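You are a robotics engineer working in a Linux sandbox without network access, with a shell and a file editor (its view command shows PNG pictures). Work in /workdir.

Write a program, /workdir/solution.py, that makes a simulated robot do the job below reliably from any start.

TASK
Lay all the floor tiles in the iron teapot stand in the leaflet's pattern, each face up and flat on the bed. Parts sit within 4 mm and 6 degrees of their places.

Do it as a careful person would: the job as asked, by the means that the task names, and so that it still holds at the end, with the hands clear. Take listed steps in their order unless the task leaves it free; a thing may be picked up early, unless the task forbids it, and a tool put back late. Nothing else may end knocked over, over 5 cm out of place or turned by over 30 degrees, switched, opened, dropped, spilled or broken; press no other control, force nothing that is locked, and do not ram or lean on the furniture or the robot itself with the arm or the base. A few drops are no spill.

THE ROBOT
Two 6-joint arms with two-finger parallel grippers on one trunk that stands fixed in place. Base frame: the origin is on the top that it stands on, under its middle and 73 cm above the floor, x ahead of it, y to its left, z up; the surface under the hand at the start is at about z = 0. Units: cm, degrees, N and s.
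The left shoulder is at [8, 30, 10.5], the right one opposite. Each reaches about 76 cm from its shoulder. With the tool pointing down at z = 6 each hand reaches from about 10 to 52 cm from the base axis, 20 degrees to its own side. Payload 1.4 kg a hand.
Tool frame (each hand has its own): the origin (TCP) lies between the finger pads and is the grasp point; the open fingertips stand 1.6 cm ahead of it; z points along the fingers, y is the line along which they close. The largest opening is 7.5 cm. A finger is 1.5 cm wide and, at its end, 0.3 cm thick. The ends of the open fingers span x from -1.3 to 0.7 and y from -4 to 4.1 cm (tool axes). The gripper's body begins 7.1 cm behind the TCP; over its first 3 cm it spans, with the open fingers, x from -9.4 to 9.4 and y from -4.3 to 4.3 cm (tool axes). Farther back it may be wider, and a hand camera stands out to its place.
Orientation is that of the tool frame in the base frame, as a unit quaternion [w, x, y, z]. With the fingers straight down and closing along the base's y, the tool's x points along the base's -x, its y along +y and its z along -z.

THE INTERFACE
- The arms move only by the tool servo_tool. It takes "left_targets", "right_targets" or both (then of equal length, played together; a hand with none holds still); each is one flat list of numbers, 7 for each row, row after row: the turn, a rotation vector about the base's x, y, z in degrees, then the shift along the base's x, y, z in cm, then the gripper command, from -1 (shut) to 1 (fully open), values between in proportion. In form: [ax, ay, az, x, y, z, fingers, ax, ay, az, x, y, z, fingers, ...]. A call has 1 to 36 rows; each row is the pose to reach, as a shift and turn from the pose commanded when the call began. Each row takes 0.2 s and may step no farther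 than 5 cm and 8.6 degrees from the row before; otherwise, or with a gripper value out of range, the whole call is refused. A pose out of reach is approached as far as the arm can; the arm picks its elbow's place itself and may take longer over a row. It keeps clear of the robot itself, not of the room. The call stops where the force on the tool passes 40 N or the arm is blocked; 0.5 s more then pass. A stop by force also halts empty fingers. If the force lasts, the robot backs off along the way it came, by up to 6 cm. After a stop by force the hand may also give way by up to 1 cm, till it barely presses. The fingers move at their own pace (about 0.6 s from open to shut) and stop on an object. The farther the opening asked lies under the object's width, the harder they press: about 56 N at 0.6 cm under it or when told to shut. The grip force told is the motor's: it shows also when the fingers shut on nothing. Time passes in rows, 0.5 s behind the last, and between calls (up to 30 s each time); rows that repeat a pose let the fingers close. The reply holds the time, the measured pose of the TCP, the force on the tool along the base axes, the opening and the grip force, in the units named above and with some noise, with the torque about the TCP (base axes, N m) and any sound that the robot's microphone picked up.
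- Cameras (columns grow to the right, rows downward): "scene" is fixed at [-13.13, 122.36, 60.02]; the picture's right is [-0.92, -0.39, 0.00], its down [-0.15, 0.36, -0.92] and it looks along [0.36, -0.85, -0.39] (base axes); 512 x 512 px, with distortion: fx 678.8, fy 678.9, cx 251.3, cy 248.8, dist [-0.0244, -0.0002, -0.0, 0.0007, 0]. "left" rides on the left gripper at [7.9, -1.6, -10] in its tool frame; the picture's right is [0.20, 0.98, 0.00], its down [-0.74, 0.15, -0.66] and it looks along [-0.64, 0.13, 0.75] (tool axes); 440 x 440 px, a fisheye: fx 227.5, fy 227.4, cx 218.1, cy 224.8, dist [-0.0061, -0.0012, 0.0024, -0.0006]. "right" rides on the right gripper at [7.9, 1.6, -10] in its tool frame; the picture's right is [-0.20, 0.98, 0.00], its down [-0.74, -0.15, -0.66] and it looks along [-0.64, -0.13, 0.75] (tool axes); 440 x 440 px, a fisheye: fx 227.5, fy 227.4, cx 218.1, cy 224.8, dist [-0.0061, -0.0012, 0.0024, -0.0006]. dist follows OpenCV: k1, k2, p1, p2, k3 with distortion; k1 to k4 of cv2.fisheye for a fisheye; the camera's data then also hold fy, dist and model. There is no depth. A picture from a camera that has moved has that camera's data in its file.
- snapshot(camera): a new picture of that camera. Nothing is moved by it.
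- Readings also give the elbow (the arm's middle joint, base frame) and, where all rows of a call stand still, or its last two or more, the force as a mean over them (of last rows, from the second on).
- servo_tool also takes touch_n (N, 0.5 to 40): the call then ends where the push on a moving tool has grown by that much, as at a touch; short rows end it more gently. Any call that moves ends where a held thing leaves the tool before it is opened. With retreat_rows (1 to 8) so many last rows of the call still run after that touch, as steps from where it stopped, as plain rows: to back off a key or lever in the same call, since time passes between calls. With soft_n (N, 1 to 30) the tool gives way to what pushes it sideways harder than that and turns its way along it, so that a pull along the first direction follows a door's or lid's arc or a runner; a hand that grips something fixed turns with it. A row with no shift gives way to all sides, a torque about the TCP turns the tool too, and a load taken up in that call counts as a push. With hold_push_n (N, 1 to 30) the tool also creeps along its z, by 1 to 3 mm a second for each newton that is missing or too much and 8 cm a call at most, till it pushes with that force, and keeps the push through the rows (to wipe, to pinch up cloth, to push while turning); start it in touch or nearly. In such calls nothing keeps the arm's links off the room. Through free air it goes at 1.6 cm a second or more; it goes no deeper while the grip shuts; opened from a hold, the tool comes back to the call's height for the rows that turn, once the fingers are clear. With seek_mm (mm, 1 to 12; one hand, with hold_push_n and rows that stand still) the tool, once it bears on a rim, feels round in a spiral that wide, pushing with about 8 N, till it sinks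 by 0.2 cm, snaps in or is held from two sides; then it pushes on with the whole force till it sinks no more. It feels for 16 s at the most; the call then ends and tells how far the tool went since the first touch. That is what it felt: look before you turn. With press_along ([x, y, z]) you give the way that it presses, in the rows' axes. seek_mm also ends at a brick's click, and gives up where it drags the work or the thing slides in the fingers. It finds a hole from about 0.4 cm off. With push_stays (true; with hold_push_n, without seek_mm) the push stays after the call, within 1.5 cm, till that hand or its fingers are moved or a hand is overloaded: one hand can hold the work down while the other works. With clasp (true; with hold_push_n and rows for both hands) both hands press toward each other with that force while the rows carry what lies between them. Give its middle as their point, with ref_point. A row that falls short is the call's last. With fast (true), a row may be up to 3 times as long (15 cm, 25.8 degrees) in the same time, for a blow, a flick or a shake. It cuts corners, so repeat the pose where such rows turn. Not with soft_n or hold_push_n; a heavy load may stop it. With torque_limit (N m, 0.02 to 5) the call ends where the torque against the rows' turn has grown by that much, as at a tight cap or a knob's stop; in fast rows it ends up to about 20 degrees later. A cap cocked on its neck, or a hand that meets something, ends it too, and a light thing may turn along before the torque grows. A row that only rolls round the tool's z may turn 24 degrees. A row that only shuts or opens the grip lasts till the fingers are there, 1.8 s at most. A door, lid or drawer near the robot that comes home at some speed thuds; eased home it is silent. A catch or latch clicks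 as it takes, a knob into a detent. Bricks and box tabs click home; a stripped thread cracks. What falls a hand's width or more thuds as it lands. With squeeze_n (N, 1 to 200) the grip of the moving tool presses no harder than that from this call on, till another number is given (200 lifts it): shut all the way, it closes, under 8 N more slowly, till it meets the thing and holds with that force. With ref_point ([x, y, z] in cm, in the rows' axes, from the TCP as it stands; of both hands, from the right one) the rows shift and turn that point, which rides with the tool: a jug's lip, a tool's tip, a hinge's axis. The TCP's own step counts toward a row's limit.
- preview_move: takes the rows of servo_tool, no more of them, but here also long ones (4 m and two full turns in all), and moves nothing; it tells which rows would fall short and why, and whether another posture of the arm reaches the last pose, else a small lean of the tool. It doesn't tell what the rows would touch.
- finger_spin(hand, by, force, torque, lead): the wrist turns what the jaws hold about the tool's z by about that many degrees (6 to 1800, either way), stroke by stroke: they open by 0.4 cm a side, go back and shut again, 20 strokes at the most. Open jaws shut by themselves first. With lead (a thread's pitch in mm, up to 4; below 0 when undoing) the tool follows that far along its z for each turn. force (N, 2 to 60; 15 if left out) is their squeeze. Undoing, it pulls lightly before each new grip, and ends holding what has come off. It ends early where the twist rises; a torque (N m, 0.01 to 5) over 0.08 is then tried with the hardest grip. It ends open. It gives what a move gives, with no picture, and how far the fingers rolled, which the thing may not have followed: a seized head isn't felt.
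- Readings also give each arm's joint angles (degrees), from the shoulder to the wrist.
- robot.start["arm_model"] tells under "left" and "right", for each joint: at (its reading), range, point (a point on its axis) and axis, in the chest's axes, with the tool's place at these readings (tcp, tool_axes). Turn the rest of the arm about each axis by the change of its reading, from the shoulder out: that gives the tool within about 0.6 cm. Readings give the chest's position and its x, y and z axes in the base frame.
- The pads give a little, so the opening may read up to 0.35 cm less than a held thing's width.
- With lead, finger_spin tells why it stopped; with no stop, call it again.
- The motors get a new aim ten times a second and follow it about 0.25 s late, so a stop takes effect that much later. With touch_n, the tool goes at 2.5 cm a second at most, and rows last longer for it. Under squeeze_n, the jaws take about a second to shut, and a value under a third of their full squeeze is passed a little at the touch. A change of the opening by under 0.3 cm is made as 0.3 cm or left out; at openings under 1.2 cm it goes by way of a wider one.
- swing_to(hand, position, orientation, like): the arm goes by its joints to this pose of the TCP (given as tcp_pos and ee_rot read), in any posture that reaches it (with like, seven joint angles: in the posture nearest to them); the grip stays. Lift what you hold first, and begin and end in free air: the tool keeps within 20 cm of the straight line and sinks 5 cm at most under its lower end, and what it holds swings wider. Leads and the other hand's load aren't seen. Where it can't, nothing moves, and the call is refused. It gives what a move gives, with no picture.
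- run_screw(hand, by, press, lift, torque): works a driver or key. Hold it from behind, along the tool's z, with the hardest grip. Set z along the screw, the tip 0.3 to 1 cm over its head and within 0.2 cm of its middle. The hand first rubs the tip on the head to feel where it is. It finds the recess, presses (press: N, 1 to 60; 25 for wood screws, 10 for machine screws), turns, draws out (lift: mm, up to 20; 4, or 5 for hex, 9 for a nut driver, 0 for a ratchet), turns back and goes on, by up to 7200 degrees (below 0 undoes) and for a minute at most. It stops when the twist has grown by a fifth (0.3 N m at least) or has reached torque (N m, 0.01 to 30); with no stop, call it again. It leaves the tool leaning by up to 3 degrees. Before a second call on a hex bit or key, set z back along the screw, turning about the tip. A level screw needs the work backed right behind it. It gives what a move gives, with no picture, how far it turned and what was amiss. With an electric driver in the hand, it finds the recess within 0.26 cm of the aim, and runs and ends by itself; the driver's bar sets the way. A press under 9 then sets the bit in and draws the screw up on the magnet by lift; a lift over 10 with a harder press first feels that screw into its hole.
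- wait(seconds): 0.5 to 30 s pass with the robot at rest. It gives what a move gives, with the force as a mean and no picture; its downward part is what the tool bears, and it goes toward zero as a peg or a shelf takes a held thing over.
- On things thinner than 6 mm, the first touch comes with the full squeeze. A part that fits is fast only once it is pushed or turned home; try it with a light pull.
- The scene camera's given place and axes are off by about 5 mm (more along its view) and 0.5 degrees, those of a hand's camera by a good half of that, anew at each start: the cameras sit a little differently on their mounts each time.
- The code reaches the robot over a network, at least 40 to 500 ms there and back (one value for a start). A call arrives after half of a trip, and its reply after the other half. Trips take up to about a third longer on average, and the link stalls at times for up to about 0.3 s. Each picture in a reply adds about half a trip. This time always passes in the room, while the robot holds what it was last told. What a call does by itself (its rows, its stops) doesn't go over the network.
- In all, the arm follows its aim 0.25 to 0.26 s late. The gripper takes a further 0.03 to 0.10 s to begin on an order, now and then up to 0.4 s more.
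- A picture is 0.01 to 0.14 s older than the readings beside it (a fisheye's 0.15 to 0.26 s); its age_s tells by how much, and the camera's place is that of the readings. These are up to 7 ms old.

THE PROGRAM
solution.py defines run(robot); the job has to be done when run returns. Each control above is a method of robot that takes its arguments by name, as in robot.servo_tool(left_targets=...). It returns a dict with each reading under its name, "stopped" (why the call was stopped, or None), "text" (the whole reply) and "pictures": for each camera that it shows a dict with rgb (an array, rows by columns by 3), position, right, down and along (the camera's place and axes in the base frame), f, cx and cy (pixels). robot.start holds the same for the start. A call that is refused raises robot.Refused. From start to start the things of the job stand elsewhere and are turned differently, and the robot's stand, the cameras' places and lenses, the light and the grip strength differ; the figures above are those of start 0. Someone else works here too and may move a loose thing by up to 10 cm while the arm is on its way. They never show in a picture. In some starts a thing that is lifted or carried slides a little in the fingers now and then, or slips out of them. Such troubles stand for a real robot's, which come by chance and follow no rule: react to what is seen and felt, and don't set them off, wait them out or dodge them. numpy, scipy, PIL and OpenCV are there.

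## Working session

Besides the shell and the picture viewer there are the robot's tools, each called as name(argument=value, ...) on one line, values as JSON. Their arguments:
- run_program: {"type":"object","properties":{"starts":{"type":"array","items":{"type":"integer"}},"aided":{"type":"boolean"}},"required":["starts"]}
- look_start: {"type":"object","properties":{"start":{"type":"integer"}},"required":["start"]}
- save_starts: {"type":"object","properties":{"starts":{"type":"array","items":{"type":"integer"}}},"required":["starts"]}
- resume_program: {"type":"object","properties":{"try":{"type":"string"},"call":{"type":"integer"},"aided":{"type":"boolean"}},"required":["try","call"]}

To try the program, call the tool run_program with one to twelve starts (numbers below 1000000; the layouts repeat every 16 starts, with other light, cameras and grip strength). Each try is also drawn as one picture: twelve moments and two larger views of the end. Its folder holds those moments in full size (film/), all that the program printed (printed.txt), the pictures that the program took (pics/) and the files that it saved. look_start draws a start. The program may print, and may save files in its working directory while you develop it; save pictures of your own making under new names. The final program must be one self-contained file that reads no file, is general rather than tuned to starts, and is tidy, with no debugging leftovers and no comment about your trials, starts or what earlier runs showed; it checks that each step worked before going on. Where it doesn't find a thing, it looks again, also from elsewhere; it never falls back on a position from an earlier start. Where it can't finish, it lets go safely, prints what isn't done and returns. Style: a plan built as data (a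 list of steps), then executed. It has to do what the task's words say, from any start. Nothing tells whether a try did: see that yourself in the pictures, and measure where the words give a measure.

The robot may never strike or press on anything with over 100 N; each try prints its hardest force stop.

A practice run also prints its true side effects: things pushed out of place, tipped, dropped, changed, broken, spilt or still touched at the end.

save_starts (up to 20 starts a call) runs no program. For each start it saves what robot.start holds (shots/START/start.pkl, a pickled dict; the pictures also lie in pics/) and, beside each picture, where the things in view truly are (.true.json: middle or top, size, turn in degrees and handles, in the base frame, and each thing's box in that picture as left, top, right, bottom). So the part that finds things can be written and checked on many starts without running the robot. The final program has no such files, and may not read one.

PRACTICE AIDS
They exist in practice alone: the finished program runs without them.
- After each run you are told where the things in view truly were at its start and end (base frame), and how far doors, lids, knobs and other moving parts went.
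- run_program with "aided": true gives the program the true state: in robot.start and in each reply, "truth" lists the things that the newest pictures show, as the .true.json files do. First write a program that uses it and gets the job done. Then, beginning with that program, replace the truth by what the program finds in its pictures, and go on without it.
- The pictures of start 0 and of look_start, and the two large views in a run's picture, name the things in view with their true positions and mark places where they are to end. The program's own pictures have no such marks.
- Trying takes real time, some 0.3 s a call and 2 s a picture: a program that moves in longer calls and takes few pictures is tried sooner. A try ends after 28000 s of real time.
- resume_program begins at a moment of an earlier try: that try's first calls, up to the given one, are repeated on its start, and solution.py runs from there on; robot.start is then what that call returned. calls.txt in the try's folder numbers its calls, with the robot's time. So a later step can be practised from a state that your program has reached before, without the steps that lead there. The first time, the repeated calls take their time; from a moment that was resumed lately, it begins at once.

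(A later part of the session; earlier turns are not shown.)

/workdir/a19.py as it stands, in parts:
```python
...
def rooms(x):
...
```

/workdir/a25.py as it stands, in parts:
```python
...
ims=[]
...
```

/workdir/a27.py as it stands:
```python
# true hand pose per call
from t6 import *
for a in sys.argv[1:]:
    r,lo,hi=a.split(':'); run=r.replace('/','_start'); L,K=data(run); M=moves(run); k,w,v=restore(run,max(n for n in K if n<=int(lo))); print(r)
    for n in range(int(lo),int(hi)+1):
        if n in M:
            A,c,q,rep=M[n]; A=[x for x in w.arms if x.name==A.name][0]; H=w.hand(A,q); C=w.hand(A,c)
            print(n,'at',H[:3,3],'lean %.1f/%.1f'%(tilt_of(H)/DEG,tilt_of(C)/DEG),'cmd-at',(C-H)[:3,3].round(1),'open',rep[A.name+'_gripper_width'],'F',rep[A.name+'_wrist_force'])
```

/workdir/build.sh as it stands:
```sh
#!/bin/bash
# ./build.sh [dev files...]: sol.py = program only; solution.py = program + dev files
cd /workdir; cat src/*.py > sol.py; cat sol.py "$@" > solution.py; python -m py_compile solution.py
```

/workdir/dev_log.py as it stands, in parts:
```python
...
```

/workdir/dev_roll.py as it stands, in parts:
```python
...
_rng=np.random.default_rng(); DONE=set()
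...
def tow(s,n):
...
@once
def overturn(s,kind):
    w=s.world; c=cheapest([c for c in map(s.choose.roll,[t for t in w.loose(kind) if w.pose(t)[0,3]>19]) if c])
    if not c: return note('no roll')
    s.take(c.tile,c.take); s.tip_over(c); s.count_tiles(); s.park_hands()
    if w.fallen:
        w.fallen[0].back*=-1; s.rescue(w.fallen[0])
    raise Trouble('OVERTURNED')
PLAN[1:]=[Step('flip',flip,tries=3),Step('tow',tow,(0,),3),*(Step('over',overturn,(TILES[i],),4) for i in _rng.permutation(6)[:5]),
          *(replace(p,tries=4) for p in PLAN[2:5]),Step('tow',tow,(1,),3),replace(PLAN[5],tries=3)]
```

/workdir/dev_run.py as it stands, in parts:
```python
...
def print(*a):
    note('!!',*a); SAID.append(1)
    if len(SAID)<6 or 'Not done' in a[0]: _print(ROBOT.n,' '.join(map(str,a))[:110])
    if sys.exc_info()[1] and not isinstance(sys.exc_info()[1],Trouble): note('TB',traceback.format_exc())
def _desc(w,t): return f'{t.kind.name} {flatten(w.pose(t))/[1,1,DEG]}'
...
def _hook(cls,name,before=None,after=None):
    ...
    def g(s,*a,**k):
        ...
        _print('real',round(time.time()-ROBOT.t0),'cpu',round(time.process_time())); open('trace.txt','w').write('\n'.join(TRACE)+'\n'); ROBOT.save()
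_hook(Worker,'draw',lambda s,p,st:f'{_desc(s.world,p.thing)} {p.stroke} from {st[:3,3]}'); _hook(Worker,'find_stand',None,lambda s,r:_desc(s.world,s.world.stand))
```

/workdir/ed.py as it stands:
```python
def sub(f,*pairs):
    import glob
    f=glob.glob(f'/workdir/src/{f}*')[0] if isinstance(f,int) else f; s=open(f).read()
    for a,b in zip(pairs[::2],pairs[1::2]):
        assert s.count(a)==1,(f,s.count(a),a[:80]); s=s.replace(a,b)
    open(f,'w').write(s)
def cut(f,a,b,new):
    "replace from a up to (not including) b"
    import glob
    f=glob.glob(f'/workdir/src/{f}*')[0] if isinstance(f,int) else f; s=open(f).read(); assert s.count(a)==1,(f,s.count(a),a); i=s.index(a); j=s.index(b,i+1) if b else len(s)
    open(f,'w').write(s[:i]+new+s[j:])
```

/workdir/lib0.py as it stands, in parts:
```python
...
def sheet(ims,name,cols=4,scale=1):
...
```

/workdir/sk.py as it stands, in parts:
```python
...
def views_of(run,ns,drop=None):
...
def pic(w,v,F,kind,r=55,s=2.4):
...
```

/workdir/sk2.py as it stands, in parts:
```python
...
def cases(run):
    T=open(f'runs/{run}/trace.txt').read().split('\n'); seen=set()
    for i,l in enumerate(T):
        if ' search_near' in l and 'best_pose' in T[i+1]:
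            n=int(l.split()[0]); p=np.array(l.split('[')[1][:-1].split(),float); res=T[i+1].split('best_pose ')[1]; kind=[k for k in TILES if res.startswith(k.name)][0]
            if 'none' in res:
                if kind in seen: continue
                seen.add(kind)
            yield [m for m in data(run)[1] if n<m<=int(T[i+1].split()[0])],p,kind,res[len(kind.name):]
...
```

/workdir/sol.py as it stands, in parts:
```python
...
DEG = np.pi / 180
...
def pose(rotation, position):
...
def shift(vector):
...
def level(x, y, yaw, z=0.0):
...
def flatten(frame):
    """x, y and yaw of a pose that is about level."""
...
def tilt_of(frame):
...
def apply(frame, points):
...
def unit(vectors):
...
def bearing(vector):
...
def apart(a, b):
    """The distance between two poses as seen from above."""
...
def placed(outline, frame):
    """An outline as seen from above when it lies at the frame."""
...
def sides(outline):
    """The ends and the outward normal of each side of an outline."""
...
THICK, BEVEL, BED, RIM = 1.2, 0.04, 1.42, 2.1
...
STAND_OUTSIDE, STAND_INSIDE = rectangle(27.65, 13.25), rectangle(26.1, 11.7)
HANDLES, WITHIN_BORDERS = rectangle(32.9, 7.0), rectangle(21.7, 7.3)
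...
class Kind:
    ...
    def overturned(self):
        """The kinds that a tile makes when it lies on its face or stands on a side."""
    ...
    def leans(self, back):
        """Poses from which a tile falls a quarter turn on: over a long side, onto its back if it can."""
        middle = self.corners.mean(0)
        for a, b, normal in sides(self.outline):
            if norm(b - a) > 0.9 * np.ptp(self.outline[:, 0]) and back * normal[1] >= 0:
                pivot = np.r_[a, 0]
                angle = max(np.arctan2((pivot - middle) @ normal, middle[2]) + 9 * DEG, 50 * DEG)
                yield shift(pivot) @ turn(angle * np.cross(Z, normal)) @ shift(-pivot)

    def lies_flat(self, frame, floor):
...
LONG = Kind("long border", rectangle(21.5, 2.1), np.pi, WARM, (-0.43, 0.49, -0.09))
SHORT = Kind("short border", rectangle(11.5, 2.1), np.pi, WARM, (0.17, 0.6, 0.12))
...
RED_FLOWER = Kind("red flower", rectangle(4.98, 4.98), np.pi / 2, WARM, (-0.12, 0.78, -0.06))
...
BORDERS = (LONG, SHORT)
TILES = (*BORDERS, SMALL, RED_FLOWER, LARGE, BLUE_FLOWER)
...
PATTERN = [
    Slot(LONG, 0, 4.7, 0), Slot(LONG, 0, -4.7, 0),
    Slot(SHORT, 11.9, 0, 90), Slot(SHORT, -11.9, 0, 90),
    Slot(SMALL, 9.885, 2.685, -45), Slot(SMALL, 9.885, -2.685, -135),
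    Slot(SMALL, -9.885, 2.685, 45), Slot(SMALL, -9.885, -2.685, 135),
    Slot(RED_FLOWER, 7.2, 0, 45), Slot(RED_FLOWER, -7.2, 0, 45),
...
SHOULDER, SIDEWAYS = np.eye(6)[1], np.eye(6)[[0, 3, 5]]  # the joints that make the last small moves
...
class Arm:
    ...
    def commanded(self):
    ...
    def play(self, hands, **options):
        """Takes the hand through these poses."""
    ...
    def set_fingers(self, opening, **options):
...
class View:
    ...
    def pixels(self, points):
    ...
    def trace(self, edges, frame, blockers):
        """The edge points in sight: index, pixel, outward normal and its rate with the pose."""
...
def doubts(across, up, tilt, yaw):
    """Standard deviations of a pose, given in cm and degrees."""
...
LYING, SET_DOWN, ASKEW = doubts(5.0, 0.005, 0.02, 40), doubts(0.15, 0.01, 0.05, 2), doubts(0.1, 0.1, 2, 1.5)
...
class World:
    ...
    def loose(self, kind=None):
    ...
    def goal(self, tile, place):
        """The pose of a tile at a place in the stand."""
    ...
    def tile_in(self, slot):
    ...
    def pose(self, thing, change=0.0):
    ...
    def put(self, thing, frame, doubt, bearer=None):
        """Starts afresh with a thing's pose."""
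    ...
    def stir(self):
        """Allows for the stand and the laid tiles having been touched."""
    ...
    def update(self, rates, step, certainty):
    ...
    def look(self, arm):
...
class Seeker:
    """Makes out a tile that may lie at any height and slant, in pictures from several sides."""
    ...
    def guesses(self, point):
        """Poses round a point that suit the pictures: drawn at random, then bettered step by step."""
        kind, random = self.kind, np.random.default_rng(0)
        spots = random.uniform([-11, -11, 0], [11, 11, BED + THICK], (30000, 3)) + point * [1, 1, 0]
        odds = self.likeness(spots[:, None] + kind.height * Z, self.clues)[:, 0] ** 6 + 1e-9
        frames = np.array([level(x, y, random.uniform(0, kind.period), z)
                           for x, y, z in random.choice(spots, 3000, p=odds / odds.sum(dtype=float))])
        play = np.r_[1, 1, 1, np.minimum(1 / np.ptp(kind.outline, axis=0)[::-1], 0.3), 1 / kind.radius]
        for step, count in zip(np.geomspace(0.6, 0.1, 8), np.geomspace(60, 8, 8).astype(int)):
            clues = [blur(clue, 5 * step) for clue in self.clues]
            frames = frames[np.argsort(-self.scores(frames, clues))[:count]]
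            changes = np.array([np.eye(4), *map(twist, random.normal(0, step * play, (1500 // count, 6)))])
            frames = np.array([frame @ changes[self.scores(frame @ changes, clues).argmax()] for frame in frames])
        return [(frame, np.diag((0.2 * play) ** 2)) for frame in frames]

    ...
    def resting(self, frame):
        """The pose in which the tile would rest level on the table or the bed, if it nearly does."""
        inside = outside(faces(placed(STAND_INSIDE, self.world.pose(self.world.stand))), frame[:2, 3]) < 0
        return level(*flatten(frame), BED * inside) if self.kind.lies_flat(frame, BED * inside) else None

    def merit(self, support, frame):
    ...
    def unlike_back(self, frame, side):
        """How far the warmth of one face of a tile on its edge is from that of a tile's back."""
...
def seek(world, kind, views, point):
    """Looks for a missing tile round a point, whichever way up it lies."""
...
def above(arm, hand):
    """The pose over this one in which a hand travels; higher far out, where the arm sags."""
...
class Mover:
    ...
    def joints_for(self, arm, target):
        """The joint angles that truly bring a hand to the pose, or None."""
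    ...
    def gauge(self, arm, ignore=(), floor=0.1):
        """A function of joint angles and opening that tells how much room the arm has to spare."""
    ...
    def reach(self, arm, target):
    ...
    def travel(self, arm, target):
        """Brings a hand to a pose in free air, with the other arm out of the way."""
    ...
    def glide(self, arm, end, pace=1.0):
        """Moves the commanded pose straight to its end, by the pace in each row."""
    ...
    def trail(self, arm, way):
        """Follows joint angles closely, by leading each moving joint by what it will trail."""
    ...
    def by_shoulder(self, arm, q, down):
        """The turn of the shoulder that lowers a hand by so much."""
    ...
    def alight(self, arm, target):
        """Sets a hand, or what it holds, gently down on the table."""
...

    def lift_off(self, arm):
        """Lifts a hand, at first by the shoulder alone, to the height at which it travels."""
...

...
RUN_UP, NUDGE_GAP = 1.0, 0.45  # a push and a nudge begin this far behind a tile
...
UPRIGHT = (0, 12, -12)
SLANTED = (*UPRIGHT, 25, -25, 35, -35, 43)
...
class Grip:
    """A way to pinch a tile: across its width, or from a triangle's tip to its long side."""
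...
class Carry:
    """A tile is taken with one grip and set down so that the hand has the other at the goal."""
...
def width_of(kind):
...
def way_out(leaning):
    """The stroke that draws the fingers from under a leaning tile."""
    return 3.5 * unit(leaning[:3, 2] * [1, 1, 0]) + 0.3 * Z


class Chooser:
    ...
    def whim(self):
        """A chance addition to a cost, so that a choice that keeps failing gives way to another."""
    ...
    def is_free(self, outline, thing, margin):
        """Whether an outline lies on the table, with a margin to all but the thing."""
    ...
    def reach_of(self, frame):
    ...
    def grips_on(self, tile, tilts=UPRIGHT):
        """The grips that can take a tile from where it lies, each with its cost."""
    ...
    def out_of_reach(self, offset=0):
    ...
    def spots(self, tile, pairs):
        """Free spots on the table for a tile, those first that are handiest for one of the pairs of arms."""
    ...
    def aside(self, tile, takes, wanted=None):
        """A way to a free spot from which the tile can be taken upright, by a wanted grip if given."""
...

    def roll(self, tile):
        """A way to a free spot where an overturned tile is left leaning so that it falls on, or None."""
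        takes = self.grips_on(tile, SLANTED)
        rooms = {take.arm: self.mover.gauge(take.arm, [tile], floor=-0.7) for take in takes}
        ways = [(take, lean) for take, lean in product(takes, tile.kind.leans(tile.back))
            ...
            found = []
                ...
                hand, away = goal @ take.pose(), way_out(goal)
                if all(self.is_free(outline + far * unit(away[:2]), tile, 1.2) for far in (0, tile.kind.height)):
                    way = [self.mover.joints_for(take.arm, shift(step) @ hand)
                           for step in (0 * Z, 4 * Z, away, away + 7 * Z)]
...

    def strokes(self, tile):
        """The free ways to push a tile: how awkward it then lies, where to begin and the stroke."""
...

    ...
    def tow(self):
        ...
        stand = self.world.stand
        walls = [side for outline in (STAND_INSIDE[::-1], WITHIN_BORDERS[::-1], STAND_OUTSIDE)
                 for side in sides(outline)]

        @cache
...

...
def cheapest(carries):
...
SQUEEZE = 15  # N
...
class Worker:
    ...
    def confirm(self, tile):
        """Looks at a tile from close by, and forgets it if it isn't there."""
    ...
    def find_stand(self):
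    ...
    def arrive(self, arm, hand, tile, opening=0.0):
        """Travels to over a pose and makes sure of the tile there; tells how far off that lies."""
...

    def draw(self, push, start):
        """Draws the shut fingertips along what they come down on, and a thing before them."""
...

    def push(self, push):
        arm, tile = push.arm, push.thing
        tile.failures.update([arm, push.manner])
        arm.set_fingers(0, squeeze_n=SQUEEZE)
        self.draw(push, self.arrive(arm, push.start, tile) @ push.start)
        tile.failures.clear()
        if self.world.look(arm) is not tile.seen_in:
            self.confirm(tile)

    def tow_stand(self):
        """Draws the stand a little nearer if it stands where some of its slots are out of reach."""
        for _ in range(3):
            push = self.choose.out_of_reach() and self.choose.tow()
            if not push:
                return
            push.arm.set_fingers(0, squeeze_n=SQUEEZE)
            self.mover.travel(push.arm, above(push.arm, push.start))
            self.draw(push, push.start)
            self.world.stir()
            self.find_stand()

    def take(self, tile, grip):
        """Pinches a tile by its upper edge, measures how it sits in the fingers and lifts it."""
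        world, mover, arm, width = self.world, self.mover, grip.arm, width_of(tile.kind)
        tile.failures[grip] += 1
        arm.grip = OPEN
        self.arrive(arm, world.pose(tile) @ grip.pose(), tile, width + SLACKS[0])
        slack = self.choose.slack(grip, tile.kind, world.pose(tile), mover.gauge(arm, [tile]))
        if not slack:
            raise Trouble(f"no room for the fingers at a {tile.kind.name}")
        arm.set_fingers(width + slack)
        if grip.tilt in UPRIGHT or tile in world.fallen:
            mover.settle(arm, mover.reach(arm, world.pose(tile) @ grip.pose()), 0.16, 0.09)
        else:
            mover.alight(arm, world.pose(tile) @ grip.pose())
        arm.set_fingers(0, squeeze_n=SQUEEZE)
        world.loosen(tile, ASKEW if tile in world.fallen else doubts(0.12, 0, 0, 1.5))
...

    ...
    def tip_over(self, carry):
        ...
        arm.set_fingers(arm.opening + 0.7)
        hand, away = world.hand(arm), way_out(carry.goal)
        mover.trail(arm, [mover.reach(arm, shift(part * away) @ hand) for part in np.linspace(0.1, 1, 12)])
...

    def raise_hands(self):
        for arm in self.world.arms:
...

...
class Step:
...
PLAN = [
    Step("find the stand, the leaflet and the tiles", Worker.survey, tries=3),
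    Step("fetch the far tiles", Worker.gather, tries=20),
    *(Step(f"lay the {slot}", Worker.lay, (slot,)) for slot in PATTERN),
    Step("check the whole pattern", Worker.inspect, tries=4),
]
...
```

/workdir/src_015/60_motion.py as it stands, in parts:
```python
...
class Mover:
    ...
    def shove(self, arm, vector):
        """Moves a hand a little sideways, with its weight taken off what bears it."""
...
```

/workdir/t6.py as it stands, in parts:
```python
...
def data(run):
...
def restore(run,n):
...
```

```bash
cd /workdir && python3 a27.py 021/96:341:345 && cat > a28.py <<'E'
from sk2 import *
ims=[]
for a in sys.argv[1:]:
    r,pre,n=a.split(':'); n=int(n); run=r.replace('/','_start'); kind=[q for q in TILES if q.name.startswith(pre)][0]
    l=[l for l in open(f'runs/{run}/trace.txt') if ' search_near [' in l and int(l.split()[0])<n][-1]; p=np.array(l.split('[')[1].strip()[:-1].split(),float)
    ns=[m for m in data(run)[1] if int(l.split()[0])<m<=n]
    k,w,V=views_of(run,ns); w.things=[t for t in w.things if t.kind.proper is not kind or t.bearer or apart(w.pose(t),shift(p))>9]
    c=len(w.things); sol.seek(w,kind,V,p); t=w.things[-1]; F=w.pose(t) if len(w.things)>c else shift(p); s=Seeker(w,t,V)
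    print(r,len(w.things)>c and t.kind.name,F[:3,3],round(tilt_of(F)/DEG),t.back,t.back and np.array([s.unlike_back(F,1),s.unlike_back(F,-1)]))
    for v in V:
        q=v.pixels(apply(F,np.array([[0,1.5*t.back,0.]])))[0]; cv2.circle(v.rgb,tuple(map(int,q)),2,(255,0,0),-1); ims.append(pic(w,v,F,t.kind))
sheet(ims,'v/a.png',5,1)
E
python3 a28.py 021/100:red:175 021/101:blue:135 021/109:red:184
```

```text
021/96
341 at [31.55 15.36  1.59] lean 0.5/1.3 cmd-at [-0.  -0.  -0.6] open 0.0 F [-3.6, 2.1, 2.9]
342 at [31.54 15.32  1.67] lean 0.4/0.4 cmd-at [ 0.1 -0.1  0.3] open 0.0 F [0.7, -1.0, 1.3]
343 at [31.65 16.04  1.77] lean 3.6/1.1 cmd-at [0.1 2.  0.1] open 0.0 F [2.7, -7.1, 0.8]
344 at [31.98 15.68  3.14] lean 5.6/6.5 cmd-at [ 0.2 -0.   0.6] open 0.0 F [3.0, -1.4, -1.0]
345 at [31.5  15.8   5.38] lean 4.1/4.7 cmd-at [ 0.3 -0.1  0.7] open 0.0 F [-1.0, 1.1, -1.4]
021/100 red flower on its edge [33.08 13.52  0.  ] 0 -1 [0.2  0.47]
021/101 blue flower on its edge [28.49  2.39  0.  ] 0 1 [0.06 0.17]
021/109 red flower on its edge [18.44 -1.32  0.  ] 0 1 [0.08 0.07]
```

View /workdir/v/a.png

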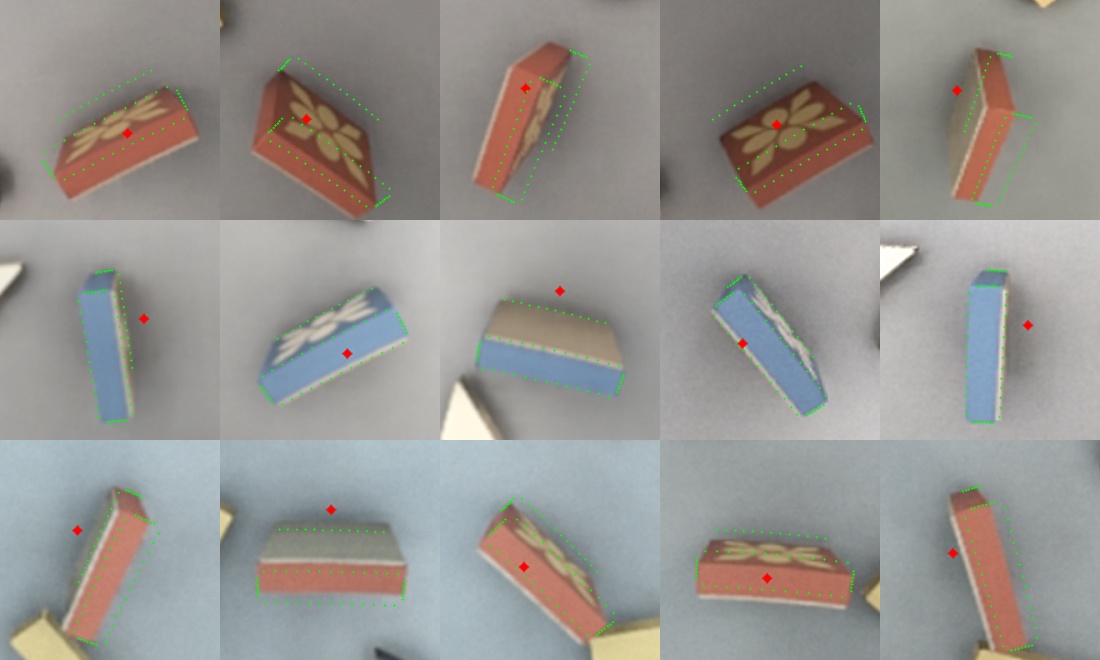

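```bash
cd /workdir && python3 - <<'E'
from ed import *
sub(55,'''        return level(*flatten(frame), BED * inside) if self.kind.lies_flat(frame, BED * inside) else None
''','''        top = frame @ shift(self.kind.height * Z)
        return level(*flatten(top), BED * inside) if self.kind.lies_flat(frame, BED * inside) else None
''','axis=0)[::-1], 0.3), 1 / kind.radius]','axis=0)[::-1], 0.36 / kind.height), 1 / kind.radius]')
sub(20,'''                angle = max(np.arctan2((pivot - middle) @ normal, middle[2]) + 9 * DEG, 50 * DEG)
''','''                poise = np.arctan2((pivot - middle) @ normal, middle[2])
                angle = poise + 0.42 * (np.pi / 2 - poise)
''')
sub(60,'''    def lift_off(self, arm):''','''    def shove(self, arm, stroke):
        """Moves a hand along a stroke against something heavy, leading it by ever more."""
        start, along = self.world.hand(arm), unit(stroke)
        for _ in range(30):
            gone = (self.world.hand(arm) - start)[:3, 3] @ along
            if gone > norm(stroke) or apart(arm.aim, arm.hand(arm.joints)) > 7:
                return
            q = self.reach(arm, shift((gone + 0.6) * along - 0.03 * Z) @ start)
            arm.play([arm.hand(arm.commanded() + q - arm.joints)])

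    def slip_out(self, arm, stroke):
        """Draws a finger from under a tile by the first joint alone, which keeps it on the table."""
        hand, q = self.world.hand(arm), arm.commanded()
        angle = 2 * abs(hand[2, 1]) / (np.cross(Z, hand[:3, 3] - arm.base) @ unit(stroke))
        arm.play([arm.hand(q - part * arm.side * angle * SIDEWAYS[0]) for part in np.linspace(0, 1, 8)])
        for step in (stroke, stroke + 7 * Z):
            self.glide(arm, arm.hand(self.reach(arm, shift(step) @ hand)))

    def lift_off(self, arm):''')
sub(70,'+ 0.3 * Z\n','+ 0.5 * Z\n','''                if all(self.is_free(outline + far * unit(away[:2]), tile, 1.2) for far in (0, tile.kind.height)):
''','''                if abs(np.sin(bearing(away) - bearing(spot - take.arm.base[:2]))) > 0.55 and all(
                        self.is_free(outline + far * unit(away[:2]), tile, 1.2) for far in (0, tile.kind.height)):
''','''        walls = [side for outline in (STAND_INSIDE[::-1], WITHIN_BORDERS[::-1], STAND_OUTSIDE)
                 for side in sides(outline)]
''','''        borders = [slot.pose[:3, 3] for slot in PATTERN if slot.kind in BORDERS and self.world.tile_in(slot)]
        walls = [side for side in sides(WITHIN_BORDERS[::-1]) if any(side[2] @ at < -1 for at in borders)]
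        walls += [*sides(STAND_INSIDE[::-1]), *sides(STAND_OUTSIDE)]
''')
cut(80,'''        hand, away = world.hand(arm), way_out''','''    def raise_hands''','''        mover.slip_out(arm, way_out(carry.goal))

''')
cut(80,'    def draw(self','    def take(self','''    def push(self, push):
        """Draws the shut fingertips along the table, and a tile before them."""
        world, mover, arm, tile = self.world, self.mover, push.arm, push.thing
        tile.failures.update([arm, push.manner])
        arm.set_fingers(0, squeeze_n=SQUEEZE)
        start = self.arrive(arm, push.start, tile) @ push.start
        press = 0.2 + 1.4 * np.sin(tilt_of(start)) ** 4
        way = [mover.reach(arm, shift(part * push.stroke) @ start)
               for part in np.linspace(0.05, 1, 24) ** 1.5]
        mover.alight(arm, start)
        mover.trail(arm, [q + mover.by_shoulder(arm, q, press) for q in way])
        mover.lift_off(arm)
        pushed = shift(push.stroke - RUN_UP * unit(push.stroke)) @ world.pose(tile)
        world.put(tile, level(*flatten(pushed)), doubts(1.5, 0.005, 0.02, 20))
        tile.failures.clear()
        if world.look(arm) is not tile.seen_in:
            self.confirm(tile)

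    def tow_stand(self):
        """Draws the stand a little nearer if it stands where some of its slots are out of reach."""
        world, mover = self.world, self.mover
        for _ in range(3):
            push = self.choose.out_of_reach() and self.choose.tow()
            if not push:
                return
            push.arm.set_fingers(0, squeeze_n=SQUEEZE)
            mover.travel(push.arm, above(push.arm, push.start))
            mover.alight(push.arm, push.start)
            mover.shove(push.arm, push.stroke)
            mover.glide(push.arm, push.arm.hand(push.arm.joints))
            mover.lift_off(push.arm)
            world.put(world.stand, shift(push.stroke) @ world.pose(world.stand), LYING)
            world.stir()
            self.find_stand()

''')
sub('dev_run.py',"_hook(Worker,'draw',lambda s,p,st:f'{_desc(s.world,p.thing)} {p.stroke} from {st[:3,3]}')","_hook(Mover,'shove',lambda s,a,st:f'{_desc(s.world,s.world.stand)} {st} from {s.world.hand(a)[:3,3]}')")
sub('rt.py',"'draw'","'shove'")
sub('dev_roll.py',"Step('flip',flip,tries=3),","","[:5]","","if w.pose(t)[0,3]>19","if w.pose(t)[0,3]>14 and s.choose.reach_of(w.pose(t))<42")
E
./build.sh dev_log.py dev_run.py dev_roll.py; python3 a28.py 021/100:red:175 021/101:blue:135 021/109:red:184 021/102:red:246
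cat > a29.py <<'E'
# can every kind be rolled from a face-down pose in the stand's middle / where it lay?
from t6 import *
for r in sys.argv[1:]:
    run=r.replace('/','_start'); n=[int(l.split()[0]) for l in open(f'runs/{run}/trace.txt') if ' take long' in l][0]; n=min(m for m in data(run)[1] if m>n); out=[]; t0=time.time()
    for kind in (LONG,SHORT,RED_FLOWER):
        k,w,v=restore(run,n); t=w.loose(kind)[0]; w.things=[x for x in w.things if x.kind not in TILES[:TILES.index(kind)]]
        t.kind=next(kind.overturned()); w.put(t,w.pose(w.stand)@shift(BED*Z),SET_DOWN); out.append(int(bool(k.choose.roll(t))))
    print(r,out,round(time.time()-t0),flush=True)
E
(python3 a29.py 020/80 020/83 020/84 020/85 020/86 > o1.txt & python3 a29.py 020/87 020/88 020/89 020/90 020/92 >o2.txt; wait); cat o1.txt o2.txt
```

```text
021/100 red flower on its edge [33.48 12.72  0.  ] 0 -1 [0.44 0.03]
021/101 blue flower on its edge [28.49  2.4   0.  ] 0 1 [0.06 0.17]
021/109 red flower on its edge [18.64 -1.68  0.  ] 0 1 [0.01 0.36]
021/102 red flower on its edge [ 39.36 -40.36   0.  ] 0 -1 [0.35 0.06]
020/80 [0, 0, 1] 21
020/83 [0, 0, 1] 27
020/84 [0, 0, 1] 18
020/85 [0, 0, 1] 39
020/86 [0, 0, 1] 27
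020/87 [0, 0, 1] 7
020/88 [0, 0, 1] 25
020/89 [0, 0, 1] 34
020/90 [0, 0, 1] 52
020/92 [0, 0, 1] 24
```

```bash
cd /workdir && python3 - <<'E'
from ed import *
sub(20,'''                poise = np.arctan2((pivot - middle) @ normal, middle[2])
                angle = poise + 0.42 * (np.pi / 2 - poise)
''','''                angle = max(np.arctan2((pivot - middle) @ normal, middle[2]) + 11 * DEG, 50 * DEG)
''')
sub(70,'floor=-0.7','floor=-0.8')
E
./build.sh dev_log.py dev_run.py dev_roll.py; (python3 a29.py 020/80 020/83 020/84 020/85 020/86 > o1.txt & python3 a29.py 020/87 020/88 020/89 020/90 020/92 >o2.txt; wait); cat o1.txt o2.txt
```

```text
020/80 [0, 0, 1] 22
020/83 [0, 1, 1] 8
020/84 [0, 0, 1] 18
020/85 [0, 1, 1] 15
020/86 [0, 0, 1] 25
020/87 [0, 0, 1] 7
020/88 [0, 1, 1] 10
020/89 [0, 1, 1] 25
020/90 [1, 1, 1] 22
020/92 [0, 1, 1] 12
```

```bash
cd /workdir && cat > a30.py <<'E'
from t6 import *
for r in sys.argv[1:]:
    run=r.replace('/','_start'); n=[int(l.split()[0]) for l in open(f'runs/{run}/trace.txt') if ' take long' in l][0]; n=min(m for m in data(run)[1] if m>n)
    k,w,v=restore(run,n); t=w.loose(LONG)[0]; c=k.choose; FD,ED=LONG.overturned()
    t.kind=ED; t.back=1; w.put(t,w.pose(w.stand)@shift(BED*Z),SET_DOWN); e1=bool(c.roll(t)); t.back=-1; e2=bool(c.roll(t))
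    t.kind=FD; takes=c.grips_on(t); C=Counter(); lean=next(FD.leans(0)); rooms={a:k.mover.gauge(a,[t],floor=-.8) for a in w.arms}
    for s in c.spots(t,{(a,) for a in w.arms}):
      for y in np.arange(24)*15*DEG:
        o=placed(FD.outline,level(*s,y)); goal=level(*s,y)@lean; away=way_out(goal)
        if not all(c.is_free(o+f*unit(away[:2]),t,1.2) for f in (0,1.2)): continue
        C['free']+=1
        for a,d in product(w.arms,(0,180)):
            Q=[k.mover.joints_for(a,shift(st)@goal@Grip(a,d,0,1.2).pose()) for st in (0*Z,4*Z,away,away+7*Z)]
            m=min(rooms[a](q,2.7) for q in Q); tan=abs(np.sin(bearing(away)-bearing(s-a.base[:2])))>.55; own=any(g.arm is a for g in takes)
            if m>-9: C['reach']+=1
            if m>-.7: C['near']+=1
            if m>0: C['room']+=1; C['tan']+=int(tan); C['own']+=own; C['all']+=int(own and tan)
    print(r,'edge',e1,e2,'aside',bool(c.aside(t,takes)),dict(C),flush=True)
E
(python3 a30.py 020/80 020/83 020/84 020/85 020/86 > o1.txt & python3 a30.py 020/87 020/88 020/89 020/90 020/92 >o2.txt; wait); cat o1.txt o2.txt
```

```text
020/80 edge True True aside True {'free': 121, 'reach': 94}
020/83 edge True True aside True {'free': 45, 'reach': 22, 'near': 1}
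020/84 edge True True aside True {'free': 48, 'reach': 29}
020/85 edge True True aside True {'free': 135, 'reach': 90, 'near': 10, 'room': 4, 'tan': 3, 'own': 0, 'all': 0}
020/86 edge True True aside True {'free': 190, 'reach': 142, 'near': 10, 'room': 1, 'tan': 1, 'own': 0, 'all': 0}
020/87 edge True True aside True {'free': 121, 'reach': 101, 'near': 9}
020/88 edge True True aside True {'free': 46, 'reach': 21}
020/89 edge True True aside True {'free': 257, 'reach': 163, 'near': 3}
020/90 edge True True aside True {'free': 320, 'reach': 208, 'near': 11, 'room': 1, 'tan': 1, 'own': 0, 'all': 0}
020/92 edge True True aside True {'free': 119, 'reach': 76, 'near': 6}
```

```bash
cd /workdir && python3 - <<'E'
from ed import *
cut(70,'    def roll(self','    def strokes','''    def rolling_places(self, tile, arms):
        """Groups of poses that leave room to tip a tile over: across the stand, or on the table."""
        world, kind = self.world, tile.kind
        if kind.proper in BORDERS and not tile.back:
            yield [world.pose(world.stand) @ level(x, 0, yaw * DEG, BED + THICK if world.laid else RIM)
                   for x, yaw in product((-6, -3, 0, 3, 6), (90, -90))]
        for spot in self.spots(tile, [(arm,) for arm in arms]):
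            frames = [level(*spot, yaw * DEG) for yaw in range(0, 360, 30)]
            yield [frame for frame in frames if all(
                self.is_free(placed(kind.outline + [0, far], frame), tile, 1.2 if tile.back else 2.2)
                for far in (0, tile.back * kind.height))]

    def roll(self, tile):
        """A way to leave an overturned tile leaning so that it falls a quarter turn on, or None."""
        takes = self.grips_on(tile, SLANTED)
        ways = [(take, lean) for take, lean in product(takes, tile.kind.leans(tile.back))
                if tilt_of(lean @ take.pose()) < (75 if take.tilt in UPRIGHT else 55) * DEG]
        rooms = {take.arm: self.mover.gauge(take.arm, [tile]) for take, _ in ways}
        for frames in self.rolling_places(tile, rooms):
            found = []
            for (take, lean), frame in product(ways, frames):
                hand, away = frame @ lean @ take.pose(), way_out(frame @ lean)
                sideways = abs(np.sin(bearing(away) - bearing(frame[:3, 3] - take.arm.base)))
                way = (self.mover.joints_for(take.arm, shift(step + 0.8 * Z) @ hand)
                       for step in (0, 3.2 * Z, away, away + 7 * Z))
                if (sideways > 0.6 or frame[2, 3] > 0 or tile.back) and all(
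                        rooms[take.arm](q, width_of(tile.kind) + 0.7) > 0 for q in way):
                    found.append(Carry(tile, take, take, frame @ lean,
                                       takes[take] + 8 * tilt_of(hand) - sideways + self.whim()))
            if found:
                return cheapest(found)
        return None

''')
sub(60,'''        hand, q = self.world.hand(arm), arm.commanded()
        angle = 2 * abs(hand[2, 1]) / (np.cross(Z, hand[:3, 3] - arm.base) @ unit(stroke))
''','''        hand, q = self.world.hand(arm), arm.commanded()
        sideways = np.cross(Z, hand[:3, 3] - arm.base)
        angle = abs(hand[2, 1]) * (sideways @ stroke) / (sideways @ sideways)
''')
sub('a29.py',"w.things=[x for x in w.things if x.kind not in TILES[:TILES.index(kind)]]","[w.put(x,w.pose(w.stand)@s.pose,SET_DOWN,w.stand) for x,s in zip(w.loose(LONG),PATTERN[:1+(kind is not LONG)][::-1]+PATTERN) if x is not t]")
E
./build.sh dev_log.py dev_run.py dev_roll.py; (python3 a29.py 020/80 020/83 020/84 020/85 020/86 > o1.txt & python3 a29.py 020/87 020/88 020/89 020/90 020/92 >o2.txt; wait); cat o1.txt o2.txt; python3 a25.py | grep -v Counter
```

```text
020/80 [1, 1, 1] 1
020/83 [1, 1, 1] 1
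020/84 [1, 1, 1] 1
020/85 [1, 1, 1] 2
020/86 [1, 1, 1] 1
020/87 [1, 1, 1] 1
020/88 [1, 1, 1] 1
020/89 [0, 1, 1] 4
020/90 [1, 1, 1] 1
020/92 [1, 1, 1] 1
   right 180 12 [ 22.29 -10.2    0.46] [-3.5  0.   0.5] [ 87.16  -7.9  151.24  14.26 134.36 -17.76] 0
   right 0 0 [ 37.39 -30.84   0.46] [-1.75  3.03  0.5 ] [ 29.08  18.14 121.25  34.05 140.52  -3.48] 0
   left 0 0 [39.89 27.31  0.46] [-1.75 -3.03  0.5 ] [ 30.    27.4  107.51  50.76 137.84   2.19] 0
   left 90 35 [25.34 41.17  2.45] [-3.03  1.75  0.5 ] [-78.74  10.67 142.89  46.12  42.61  60.93] 0
   right 0 0 [ 31.58 -15.26   3.05] [ 0.06 -3.5   0.5 ] [ -6.04  28.47 118.44  50.85  21.55 -15.42] 0
```

```bash
cd /workdir && python3 - <<'E'
from ed import *
cut('dev_roll.py','PLAN[1:]=',None,'''O=lambda k,n=0: Step('over',overturn,(k,n),5); P=[replace(p,tries=5) for p in PLAN[2:6]]
PLAN[1:]=[Step('tow',tow,(0,),3),*([O(LONG),P[0]] if _rng.random()<.5 else [P[0],O(LONG)]),P[1],O(SHORT),P[2],Step('tow',tow,(1,),3),*(O(TILES[i]) for i in 2+_rng.permutation(4))]
''')
sub('dev_roll.py','def overturn(s,kind):','def overturn(s,kind,n):')
sub('dev_run.py',"len(SAID)<6 or","len(SAID)<3 or")
E
./build.sh dev_log.py dev_run.py dev_roll.py
```

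```text
(no output)
```

run_program(starts=[96,100,101,103,111])

```text
start 96: the program ran to its end; ended at 1285 s after 582 calls; force stops 0; side effects: none; picture: runs/022_start96/film.png
truly, at the start (base frame, cm): iron teapot stand middle [32.5, 5.0, 1.1], turned -90.0 degrees; long border tile middle [47.0, 3.3, 0.6], turned -95.0 degrees; long border tile middle [22.8, 4.3, 0.6], turned 91.0 degrees; short border tile middle [42.1, 31.9, 0.6], turned 90.0 degrees; short border tile middle [15.3, -22.4, 0.6], turned -167.0 degrees; small triangle tile middle [34.4, 34.1, 0.6], turned -115.0 degrees; small triangle tile middle [37.7, 45.8, 0.6], turned -105.0 degrees; small triangle tile middle [46.8, -23.1, 0.6], turned -51.0 degrees; small triangle tile middle [30.0, -33.7, 0.6], turned 24.0 degrees; large triangle tile middle [48.4, 37.7, 0.6], turned 133.0 degrees; large triangle tile middle [20.6, 42.1, 0.6], turned 152.0 degrees; large triangle tile middle [45.4, -14.9, 0.6], turned 143.0 degrees; large triangle tile middle [33.2, -23.1, 0.6], turned 99.0 degrees; flower tile middle [13.1, 8.7, 0.6], turned -108.0 degrees; flower tile middle [14.0, -6.2, 0.6], turned -127.0 degrees; flower tile middle [46.4, 49.3, 0.6], turned -11.0 degrees
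truly, at the end (base frame, cm): iron teapot stand middle [32.7, 6.8, 1.1], turned -90.0 degrees; long border tile middle [37.5, 6.8, 2.0], turned 90.0 degrees; long border tile middle [27.9, 7.0, 2.0], turned 90.0 degrees; short border tile middle [32.8, 18.7, 2.0], turned -1.0 degrees; short border tile middle [15.3, -22.4, 0.6], turned -167.0 degrees; small triangle tile middle [34.0, 33.6, 0.6], turned -157.0 degrees; small triangle tile middle [37.7, 45.8, 0.6], turned -104.0 degrees; small triangle tile middle [46.8, -23.1, 0.6], turned -51.0 degrees; small triangle tile middle [30.0, -33.7, 0.6], turned 24.0 degrees; large triangle tile middle [48.4, 37.7, 0.6], turned 133.0 degrees; large triangle tile middle [20.6, 42.1, 0.6], turned 152.0 degrees; large triangle tile middle [45.4, -14.9, 0.6], turned 143.0 degrees; large triangle tile middle [37.7, -28.5, 0.6], turned -34.0 degrees; flower tile middle [13.1, 8.7, 0.6], turned -108.0 degrees; flower tile middle [14.0, -6.2, 0.6], turned -127.0 degrees; flower tile middle [46.4, 49.3, 0.6], turned -11.0 degrees
157 over: OVERTURNED
271 lay the long border at (0, -4.7): it doesn't go in
real 1126 cpu 185

start 100: the program ran to its end; ended at 1262 s after 631 calls; force stops 0; side effects: none; picture: runs/022_start100/film.png
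truly, at the start (base frame, cm): iron teapot stand middle [39.9, -21.1, 1.1], turned -45.0 degrees; long border tile middle [49.0, -15.6, 0.6], turned 139.0 degrees; long border tile middle [35.7, -49.0, 0.6], turned -29.0 degrees; short border tile middle [24.2, 10.5, 0.6], turned -170.0 degrees; short border tile middle [57.6, -41.3, 0.6], turned 100.0 degrees; small triangle tile middle [20.3, -27.3, 0.6], turned -173.0 degrees; small triangle tile middle [21.8, -0.5, 0.6], turned -156.0 degrees; small triangle tile middle [46.4, -46.8, 0.6], turned -70.0 degrees; small triangle tile middle [32.5, -31.0, 0.6], turned 88.0 degrees; large triangle tile middle [13.2, -22.9, 0.6], turned -153.0 degrees; large triangle tile middle [7.1, -10.4, 0.6], turned 20.0 degrees; large triangle tile middle [73.7, -32.4, 0.6], turned -28.0 degrees; large triangle tile middle [51.8, -51.9, 0.6], turned 12.0 degrees; flower tile middle [36.0, 8.8, 0.6], turned 115.0 degrees; flower tile middle [38.0, -37.5, 0.6], turned -14.0 degrees; flower tile middle [9.0, 3.2, 0.6], turned 147.0 degrees
truly, at the end (base frame, cm): iron teapot stand middle [38.5, -19.7, 1.1], turned -45.0 degrees; long border tile middle [41.7, -16.5, 2.0], turned 134.0 degrees; long border tile middle [35.2, -23.1, 2.0], turned -46.0 degrees; short border tile middle [30.0, -11.2, 2.0], turned -135.0 degrees; short border tile middle [57.6, -41.3, 0.6], turned 100.0 degrees; small triangle tile middle [20.3, -27.3, 0.6], turned -173.0 degrees; small triangle tile middle [21.8, -0.5, 0.6], turned -156.0 degrees; small triangle tile middle [46.4, -46.8, 0.6], turned -70.0 degrees; small triangle tile middle [32.8, -29.8, 0.6], turned -31.0 degrees; large triangle tile middle [13.2, -22.9, 0.6], turned -153.0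 degrees; large triangle tile middle [7.1, -10.4, 0.6], turned 20.0 degrees; large triangle tile middle [73.7, -32.4, 0.6], turned -28.0 degrees; large triangle tile middle [51.8, -51.9, 0.6], turned 12.0 degrees; flower tile middle [36.0, 8.8, 0.6], turned 115.0 degrees; flower tile middle [32.9, -43.5, 0.6], turned 34.0 degrees; flower tile middle [9.0, 3.2, 0.6], turned 147.0 degrees
150 over: OVERTURNED
328 over: OVERTURNED
real 1065 cpu 167

start 101: the program ran to its end; ended at 1096 s after 550 calls; force stops 0; side effects: none; picture: runs/022_start101/film.png
truly, at the start (base frame, cm): iron teapot stand middle [28.9, -34.5, 1.1], turned -88.0 degrees; long border tile middle [42.6, -39.0, 0.6], turned -70.0 degrees; long border tile middle [18.2, -25.3, 0.6], turned -92.0 degrees; short border tile middle [10.9, -4.2, 0.6], turned 69.0 degrees; short border tile middle [45.5, -72.2, 0.6], turned 91.0 degrees; small triangle tile middle [9.2, -15.5, 0.6], turned -132.0 degrees; small triangle tile middle [23.1, -57.6, 0.6], turned 104.0 degrees; small triangle tile middle [55.5, -65.3, 0.6], turned 104.0 degrees; large triangle tile middle [35.9, -10.9, 0.6], turned 129.0 degrees; large triangle tile middle [43.8, 0.1, 0.6], turned 7.0 degrees; large triangle tile middle [44.7, -54.3, 0.6], turned 14.0 degrees; large triangle tile middle [22.1, -69.8, 0.6], turned -107.0 degrees; flower tile middle [50.1, -6.8, 0.6], turned 92.0 degrees; flower tile middle [10.2, -45.8, 0.6], turned -79.0 degrees; flower tile middle [30.5, 3.4, 0.6], turned -60.0 degrees; tile leaflet middle [63.3, -33.2, 13.3], turned -89.0 degrees
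truly, at the end (base frame, cm): iron teapot stand middle [28.8, -32.9, 1.1], turned -88.0 degrees; long border tile middle [24.0, -33.1, 2.0], turned 92.0 degrees; long border tile middle [33.5, -32.7, 2.0], turned -87.0 degrees; short border tile middle [28.3, -21.0, 2.0], turned 2.0 degrees; short border tile middle [45.5, -72.2, 0.6], turned 91.0 degrees; small triangle tile middle [9.2, -15.5, 0.6], turned -132.0 degrees; small triangle tile middle [22.5, -3.0, 0.6], turned 149.0 degrees; small triangle tile middle [23.1, -57.6, 0.6], turned 104.0 degrees; small triangle tile middle [55.5, -65.3, 0.6], turned 104.0 degrees; large triangle tile middle [29.9, -10.4, 0.6], turned -92.0 degrees; large triangle tile middle [43.8, 0.1, 0.6], turned 7.0 degrees; large triangle tile middle [44.7, -54.3, 0.6], turned 14.0 degrees; large triangle tile middle [22.1, -69.8, 0.6], turned -107.0 degrees; flower tile middle [50.1, -6.8, 0.6], turned 92.0 degrees; flower tile middle [10.2, -45.8, 0.6], turned -79.0 degrees; flower tile middle [27.5, 9.6, 0.6], turned 175.0 degrees
320 over: OVERTURNED
392 over: OVERTURNED
real 978 cpu 177

start 103: the program ran to its end; ended at 1091 s after 559 calls; force stops 0; side effects: none; picture: runs/022_start103/film.png
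truly, at the start (base frame, cm): iron teapot stand middle [39.9, -22.7, 1.1], turned -45.0 degrees; long border tile middle [45.3, -13.7, 0.6], turned -41.0 degrees; long border tile middle [37.1, -35.7, 0.6], turned -53.0 degrees; short border tile middle [10.4, -9.8, 0.6], turned 53.0 degrees; short border tile middle [60.4, -43.1, 0.6], turned -80.0 degrees; small triangle tile middle [30.1, -0.4, 0.6], turned 14.0 degrees; small triangle tile middle [19.0, -14.3, 0.6], turned 106.0 degrees; small triangle tile middle [55.0, -56.2, 0.6], turned 56.0 degrees; small triangle tile middle [35.3, -50.9, 0.6], turned 94.0 degrees; large triangle tile middle [32.2, 12.5, 0.6], turned 150.0 degrees; large triangle tile middle [23.1, -35.3, 0.6], turned -76.0 degrees; large triangle tile middle [48.2, -49.4, 0.6], turned 0.0 degrees; large triangle tile middle [45.8, -63.1, 0.6], turned 39.0 degrees; flower tile middle [23.9, -8.7, 0.6], turned -152.0 degrees; flower tile middle [69.8, -35.5, 0.6], turned -157.0 degrees; flower tile middle [12.0, 3.0, 0.6], turned 154.0 degrees
truly, at the end (base frame, cm): iron teapot stand middle [39.3, -21.9, 1.1], turned -45.0 degrees; long border tile middle [42.5, -18.8, 2.0], turned -46.0 degrees; long border tile middle [35.9, -25.3, 2.0], turned -45.0 degrees; short border tile middle [30.8, -13.5, 2.0], turned 44.0 degrees; short border tile middle [60.4, -43.1, 0.6], turned -80.0 degrees; small triangle tile middle [30.1, -0.4, 0.6], turned 14.0 degrees; small triangle tile middle [19.0, -14.3, 0.6], turned 106.0 degrees; small triangle tile middle [55.0, -56.2, 0.6], turned 56.0 degrees; small triangle tile middle [31.1, -51.4, 0.6], turned 178.0 degrees; large triangle tile middle [32.2, 12.5, 0.6], turned 150.0 degrees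; large triangle tile middle [31.7, -36.5, 0.6], turned -64.0 degrees; large triangle tile middle [48.2, -49.4, 0.6], turned 0.0 degrees; large triangle tile middle [45.8, -63.1, 0.6], turned 39.0 degrees; flower tile middle [21.2, -3.3, 0.6], turned -150.0 degrees; flower tile middle [69.8, -35.5, 0.6], turned -157.0 degrees; flower tile middle [12.0, 3.0, 0.6], turned 154.0 degrees
185 lay the short border at (11.9, 0): the fingers missed a short border
201 lay the short border at (11.9, 0): a short border doesn't lie as it was last seen
real 984 cpu 167

start 111: the program ran to its end; ended at 1098 s after 581 calls; force stops 0; side effects: none; picture: runs/022_start111/film.png
truly, at the start (base frame, cm): iron teapot stand middle [32.5, 5.0, 1.1], turned -90.0 degrees; long border tile middle [44.8, 10.3, 0.6], turned -82.0 degrees; long border tile middle [11.0, 0.7, 0.6], turned -112.0 degrees; short border tile middle [37.0, 32.3, 0.6], turned 105.0 degrees; short border tile middle [28.0, -15.2, 0.6], turned -11.0 degrees; small triangle tile middle [25.2, 26.2, 0.6], turned -126.0 degrees; small triangle tile middle [20.8, -4.4, 0.6], turned -132.0 degrees; small triangle tile middle [21.5, 11.7, 0.6], turned -20.0 degrees; large triangle tile middle [55.0, 25.4, 0.6], turned -147.0 degrees; large triangle tile middle [40.7, -25.5, 0.6], turned -37.0 degrees; large triangle tile middle [13.7, -18.3, 0.6], turned 34.0 degrees; flower tile middle [43.8, 47.7, 0.6], turned -8.0 degrees; flower tile middle [25.3, -22.9, 0.6], turned -138.0 degrees; flower tile middle [55.1, 35.6, 0.6], turned 125.0 degrees; tile leaflet middle [63.8, -3.5, 13.3], turned -89.0 degrees
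truly, at the end (base frame, cm): iron teapot stand middle [32.5, 6.0, 1.1], turned -90.0 degrees; long border tile middle [37.3, 5.9, 2.0], turned 90.0 degrees; long border tile middle [27.9, 6.1, 2.0], turned -90.0 degrees; short border tile middle [32.6, 18.0, 2.0], turned 0.0 degrees; short border tile middle [28.0, -15.2, 0.6], turned -11.0 degrees; small triangle tile middle [28.8, 27.1, 0.6], turned -149.0 degrees; small triangle tile middle [20.8, -4.4, 0.6], turned -132.0 degrees; small triangle tile middle [21.5, 11.7, 0.6], turned -20.0 degrees; large triangle tile middle [55.0, 25.4, 0.6], turned -147.0 degrees; large triangle tile middle [40.0, -24.6, 0.6], turned -29.0 degrees; large triangle tile middle [13.7, -18.3, 0.6], turned 34.0 degrees; flower tile middle [43.8, 47.7, 0.6], turned -8.0 degrees; flower tile middle [25.8, -22.4, 0.6], turned -132.0 degrees; flower tile middle [55.1, 35.6, 0.6], turned 125.0 degrees
161 lay the long border at (0, -4.7): it doesn't go in
280 over: the left arm stopped: stopped in row 1 (left hand): the held thing left the tool; the commanded pose is 
real 967 cpu 175
```

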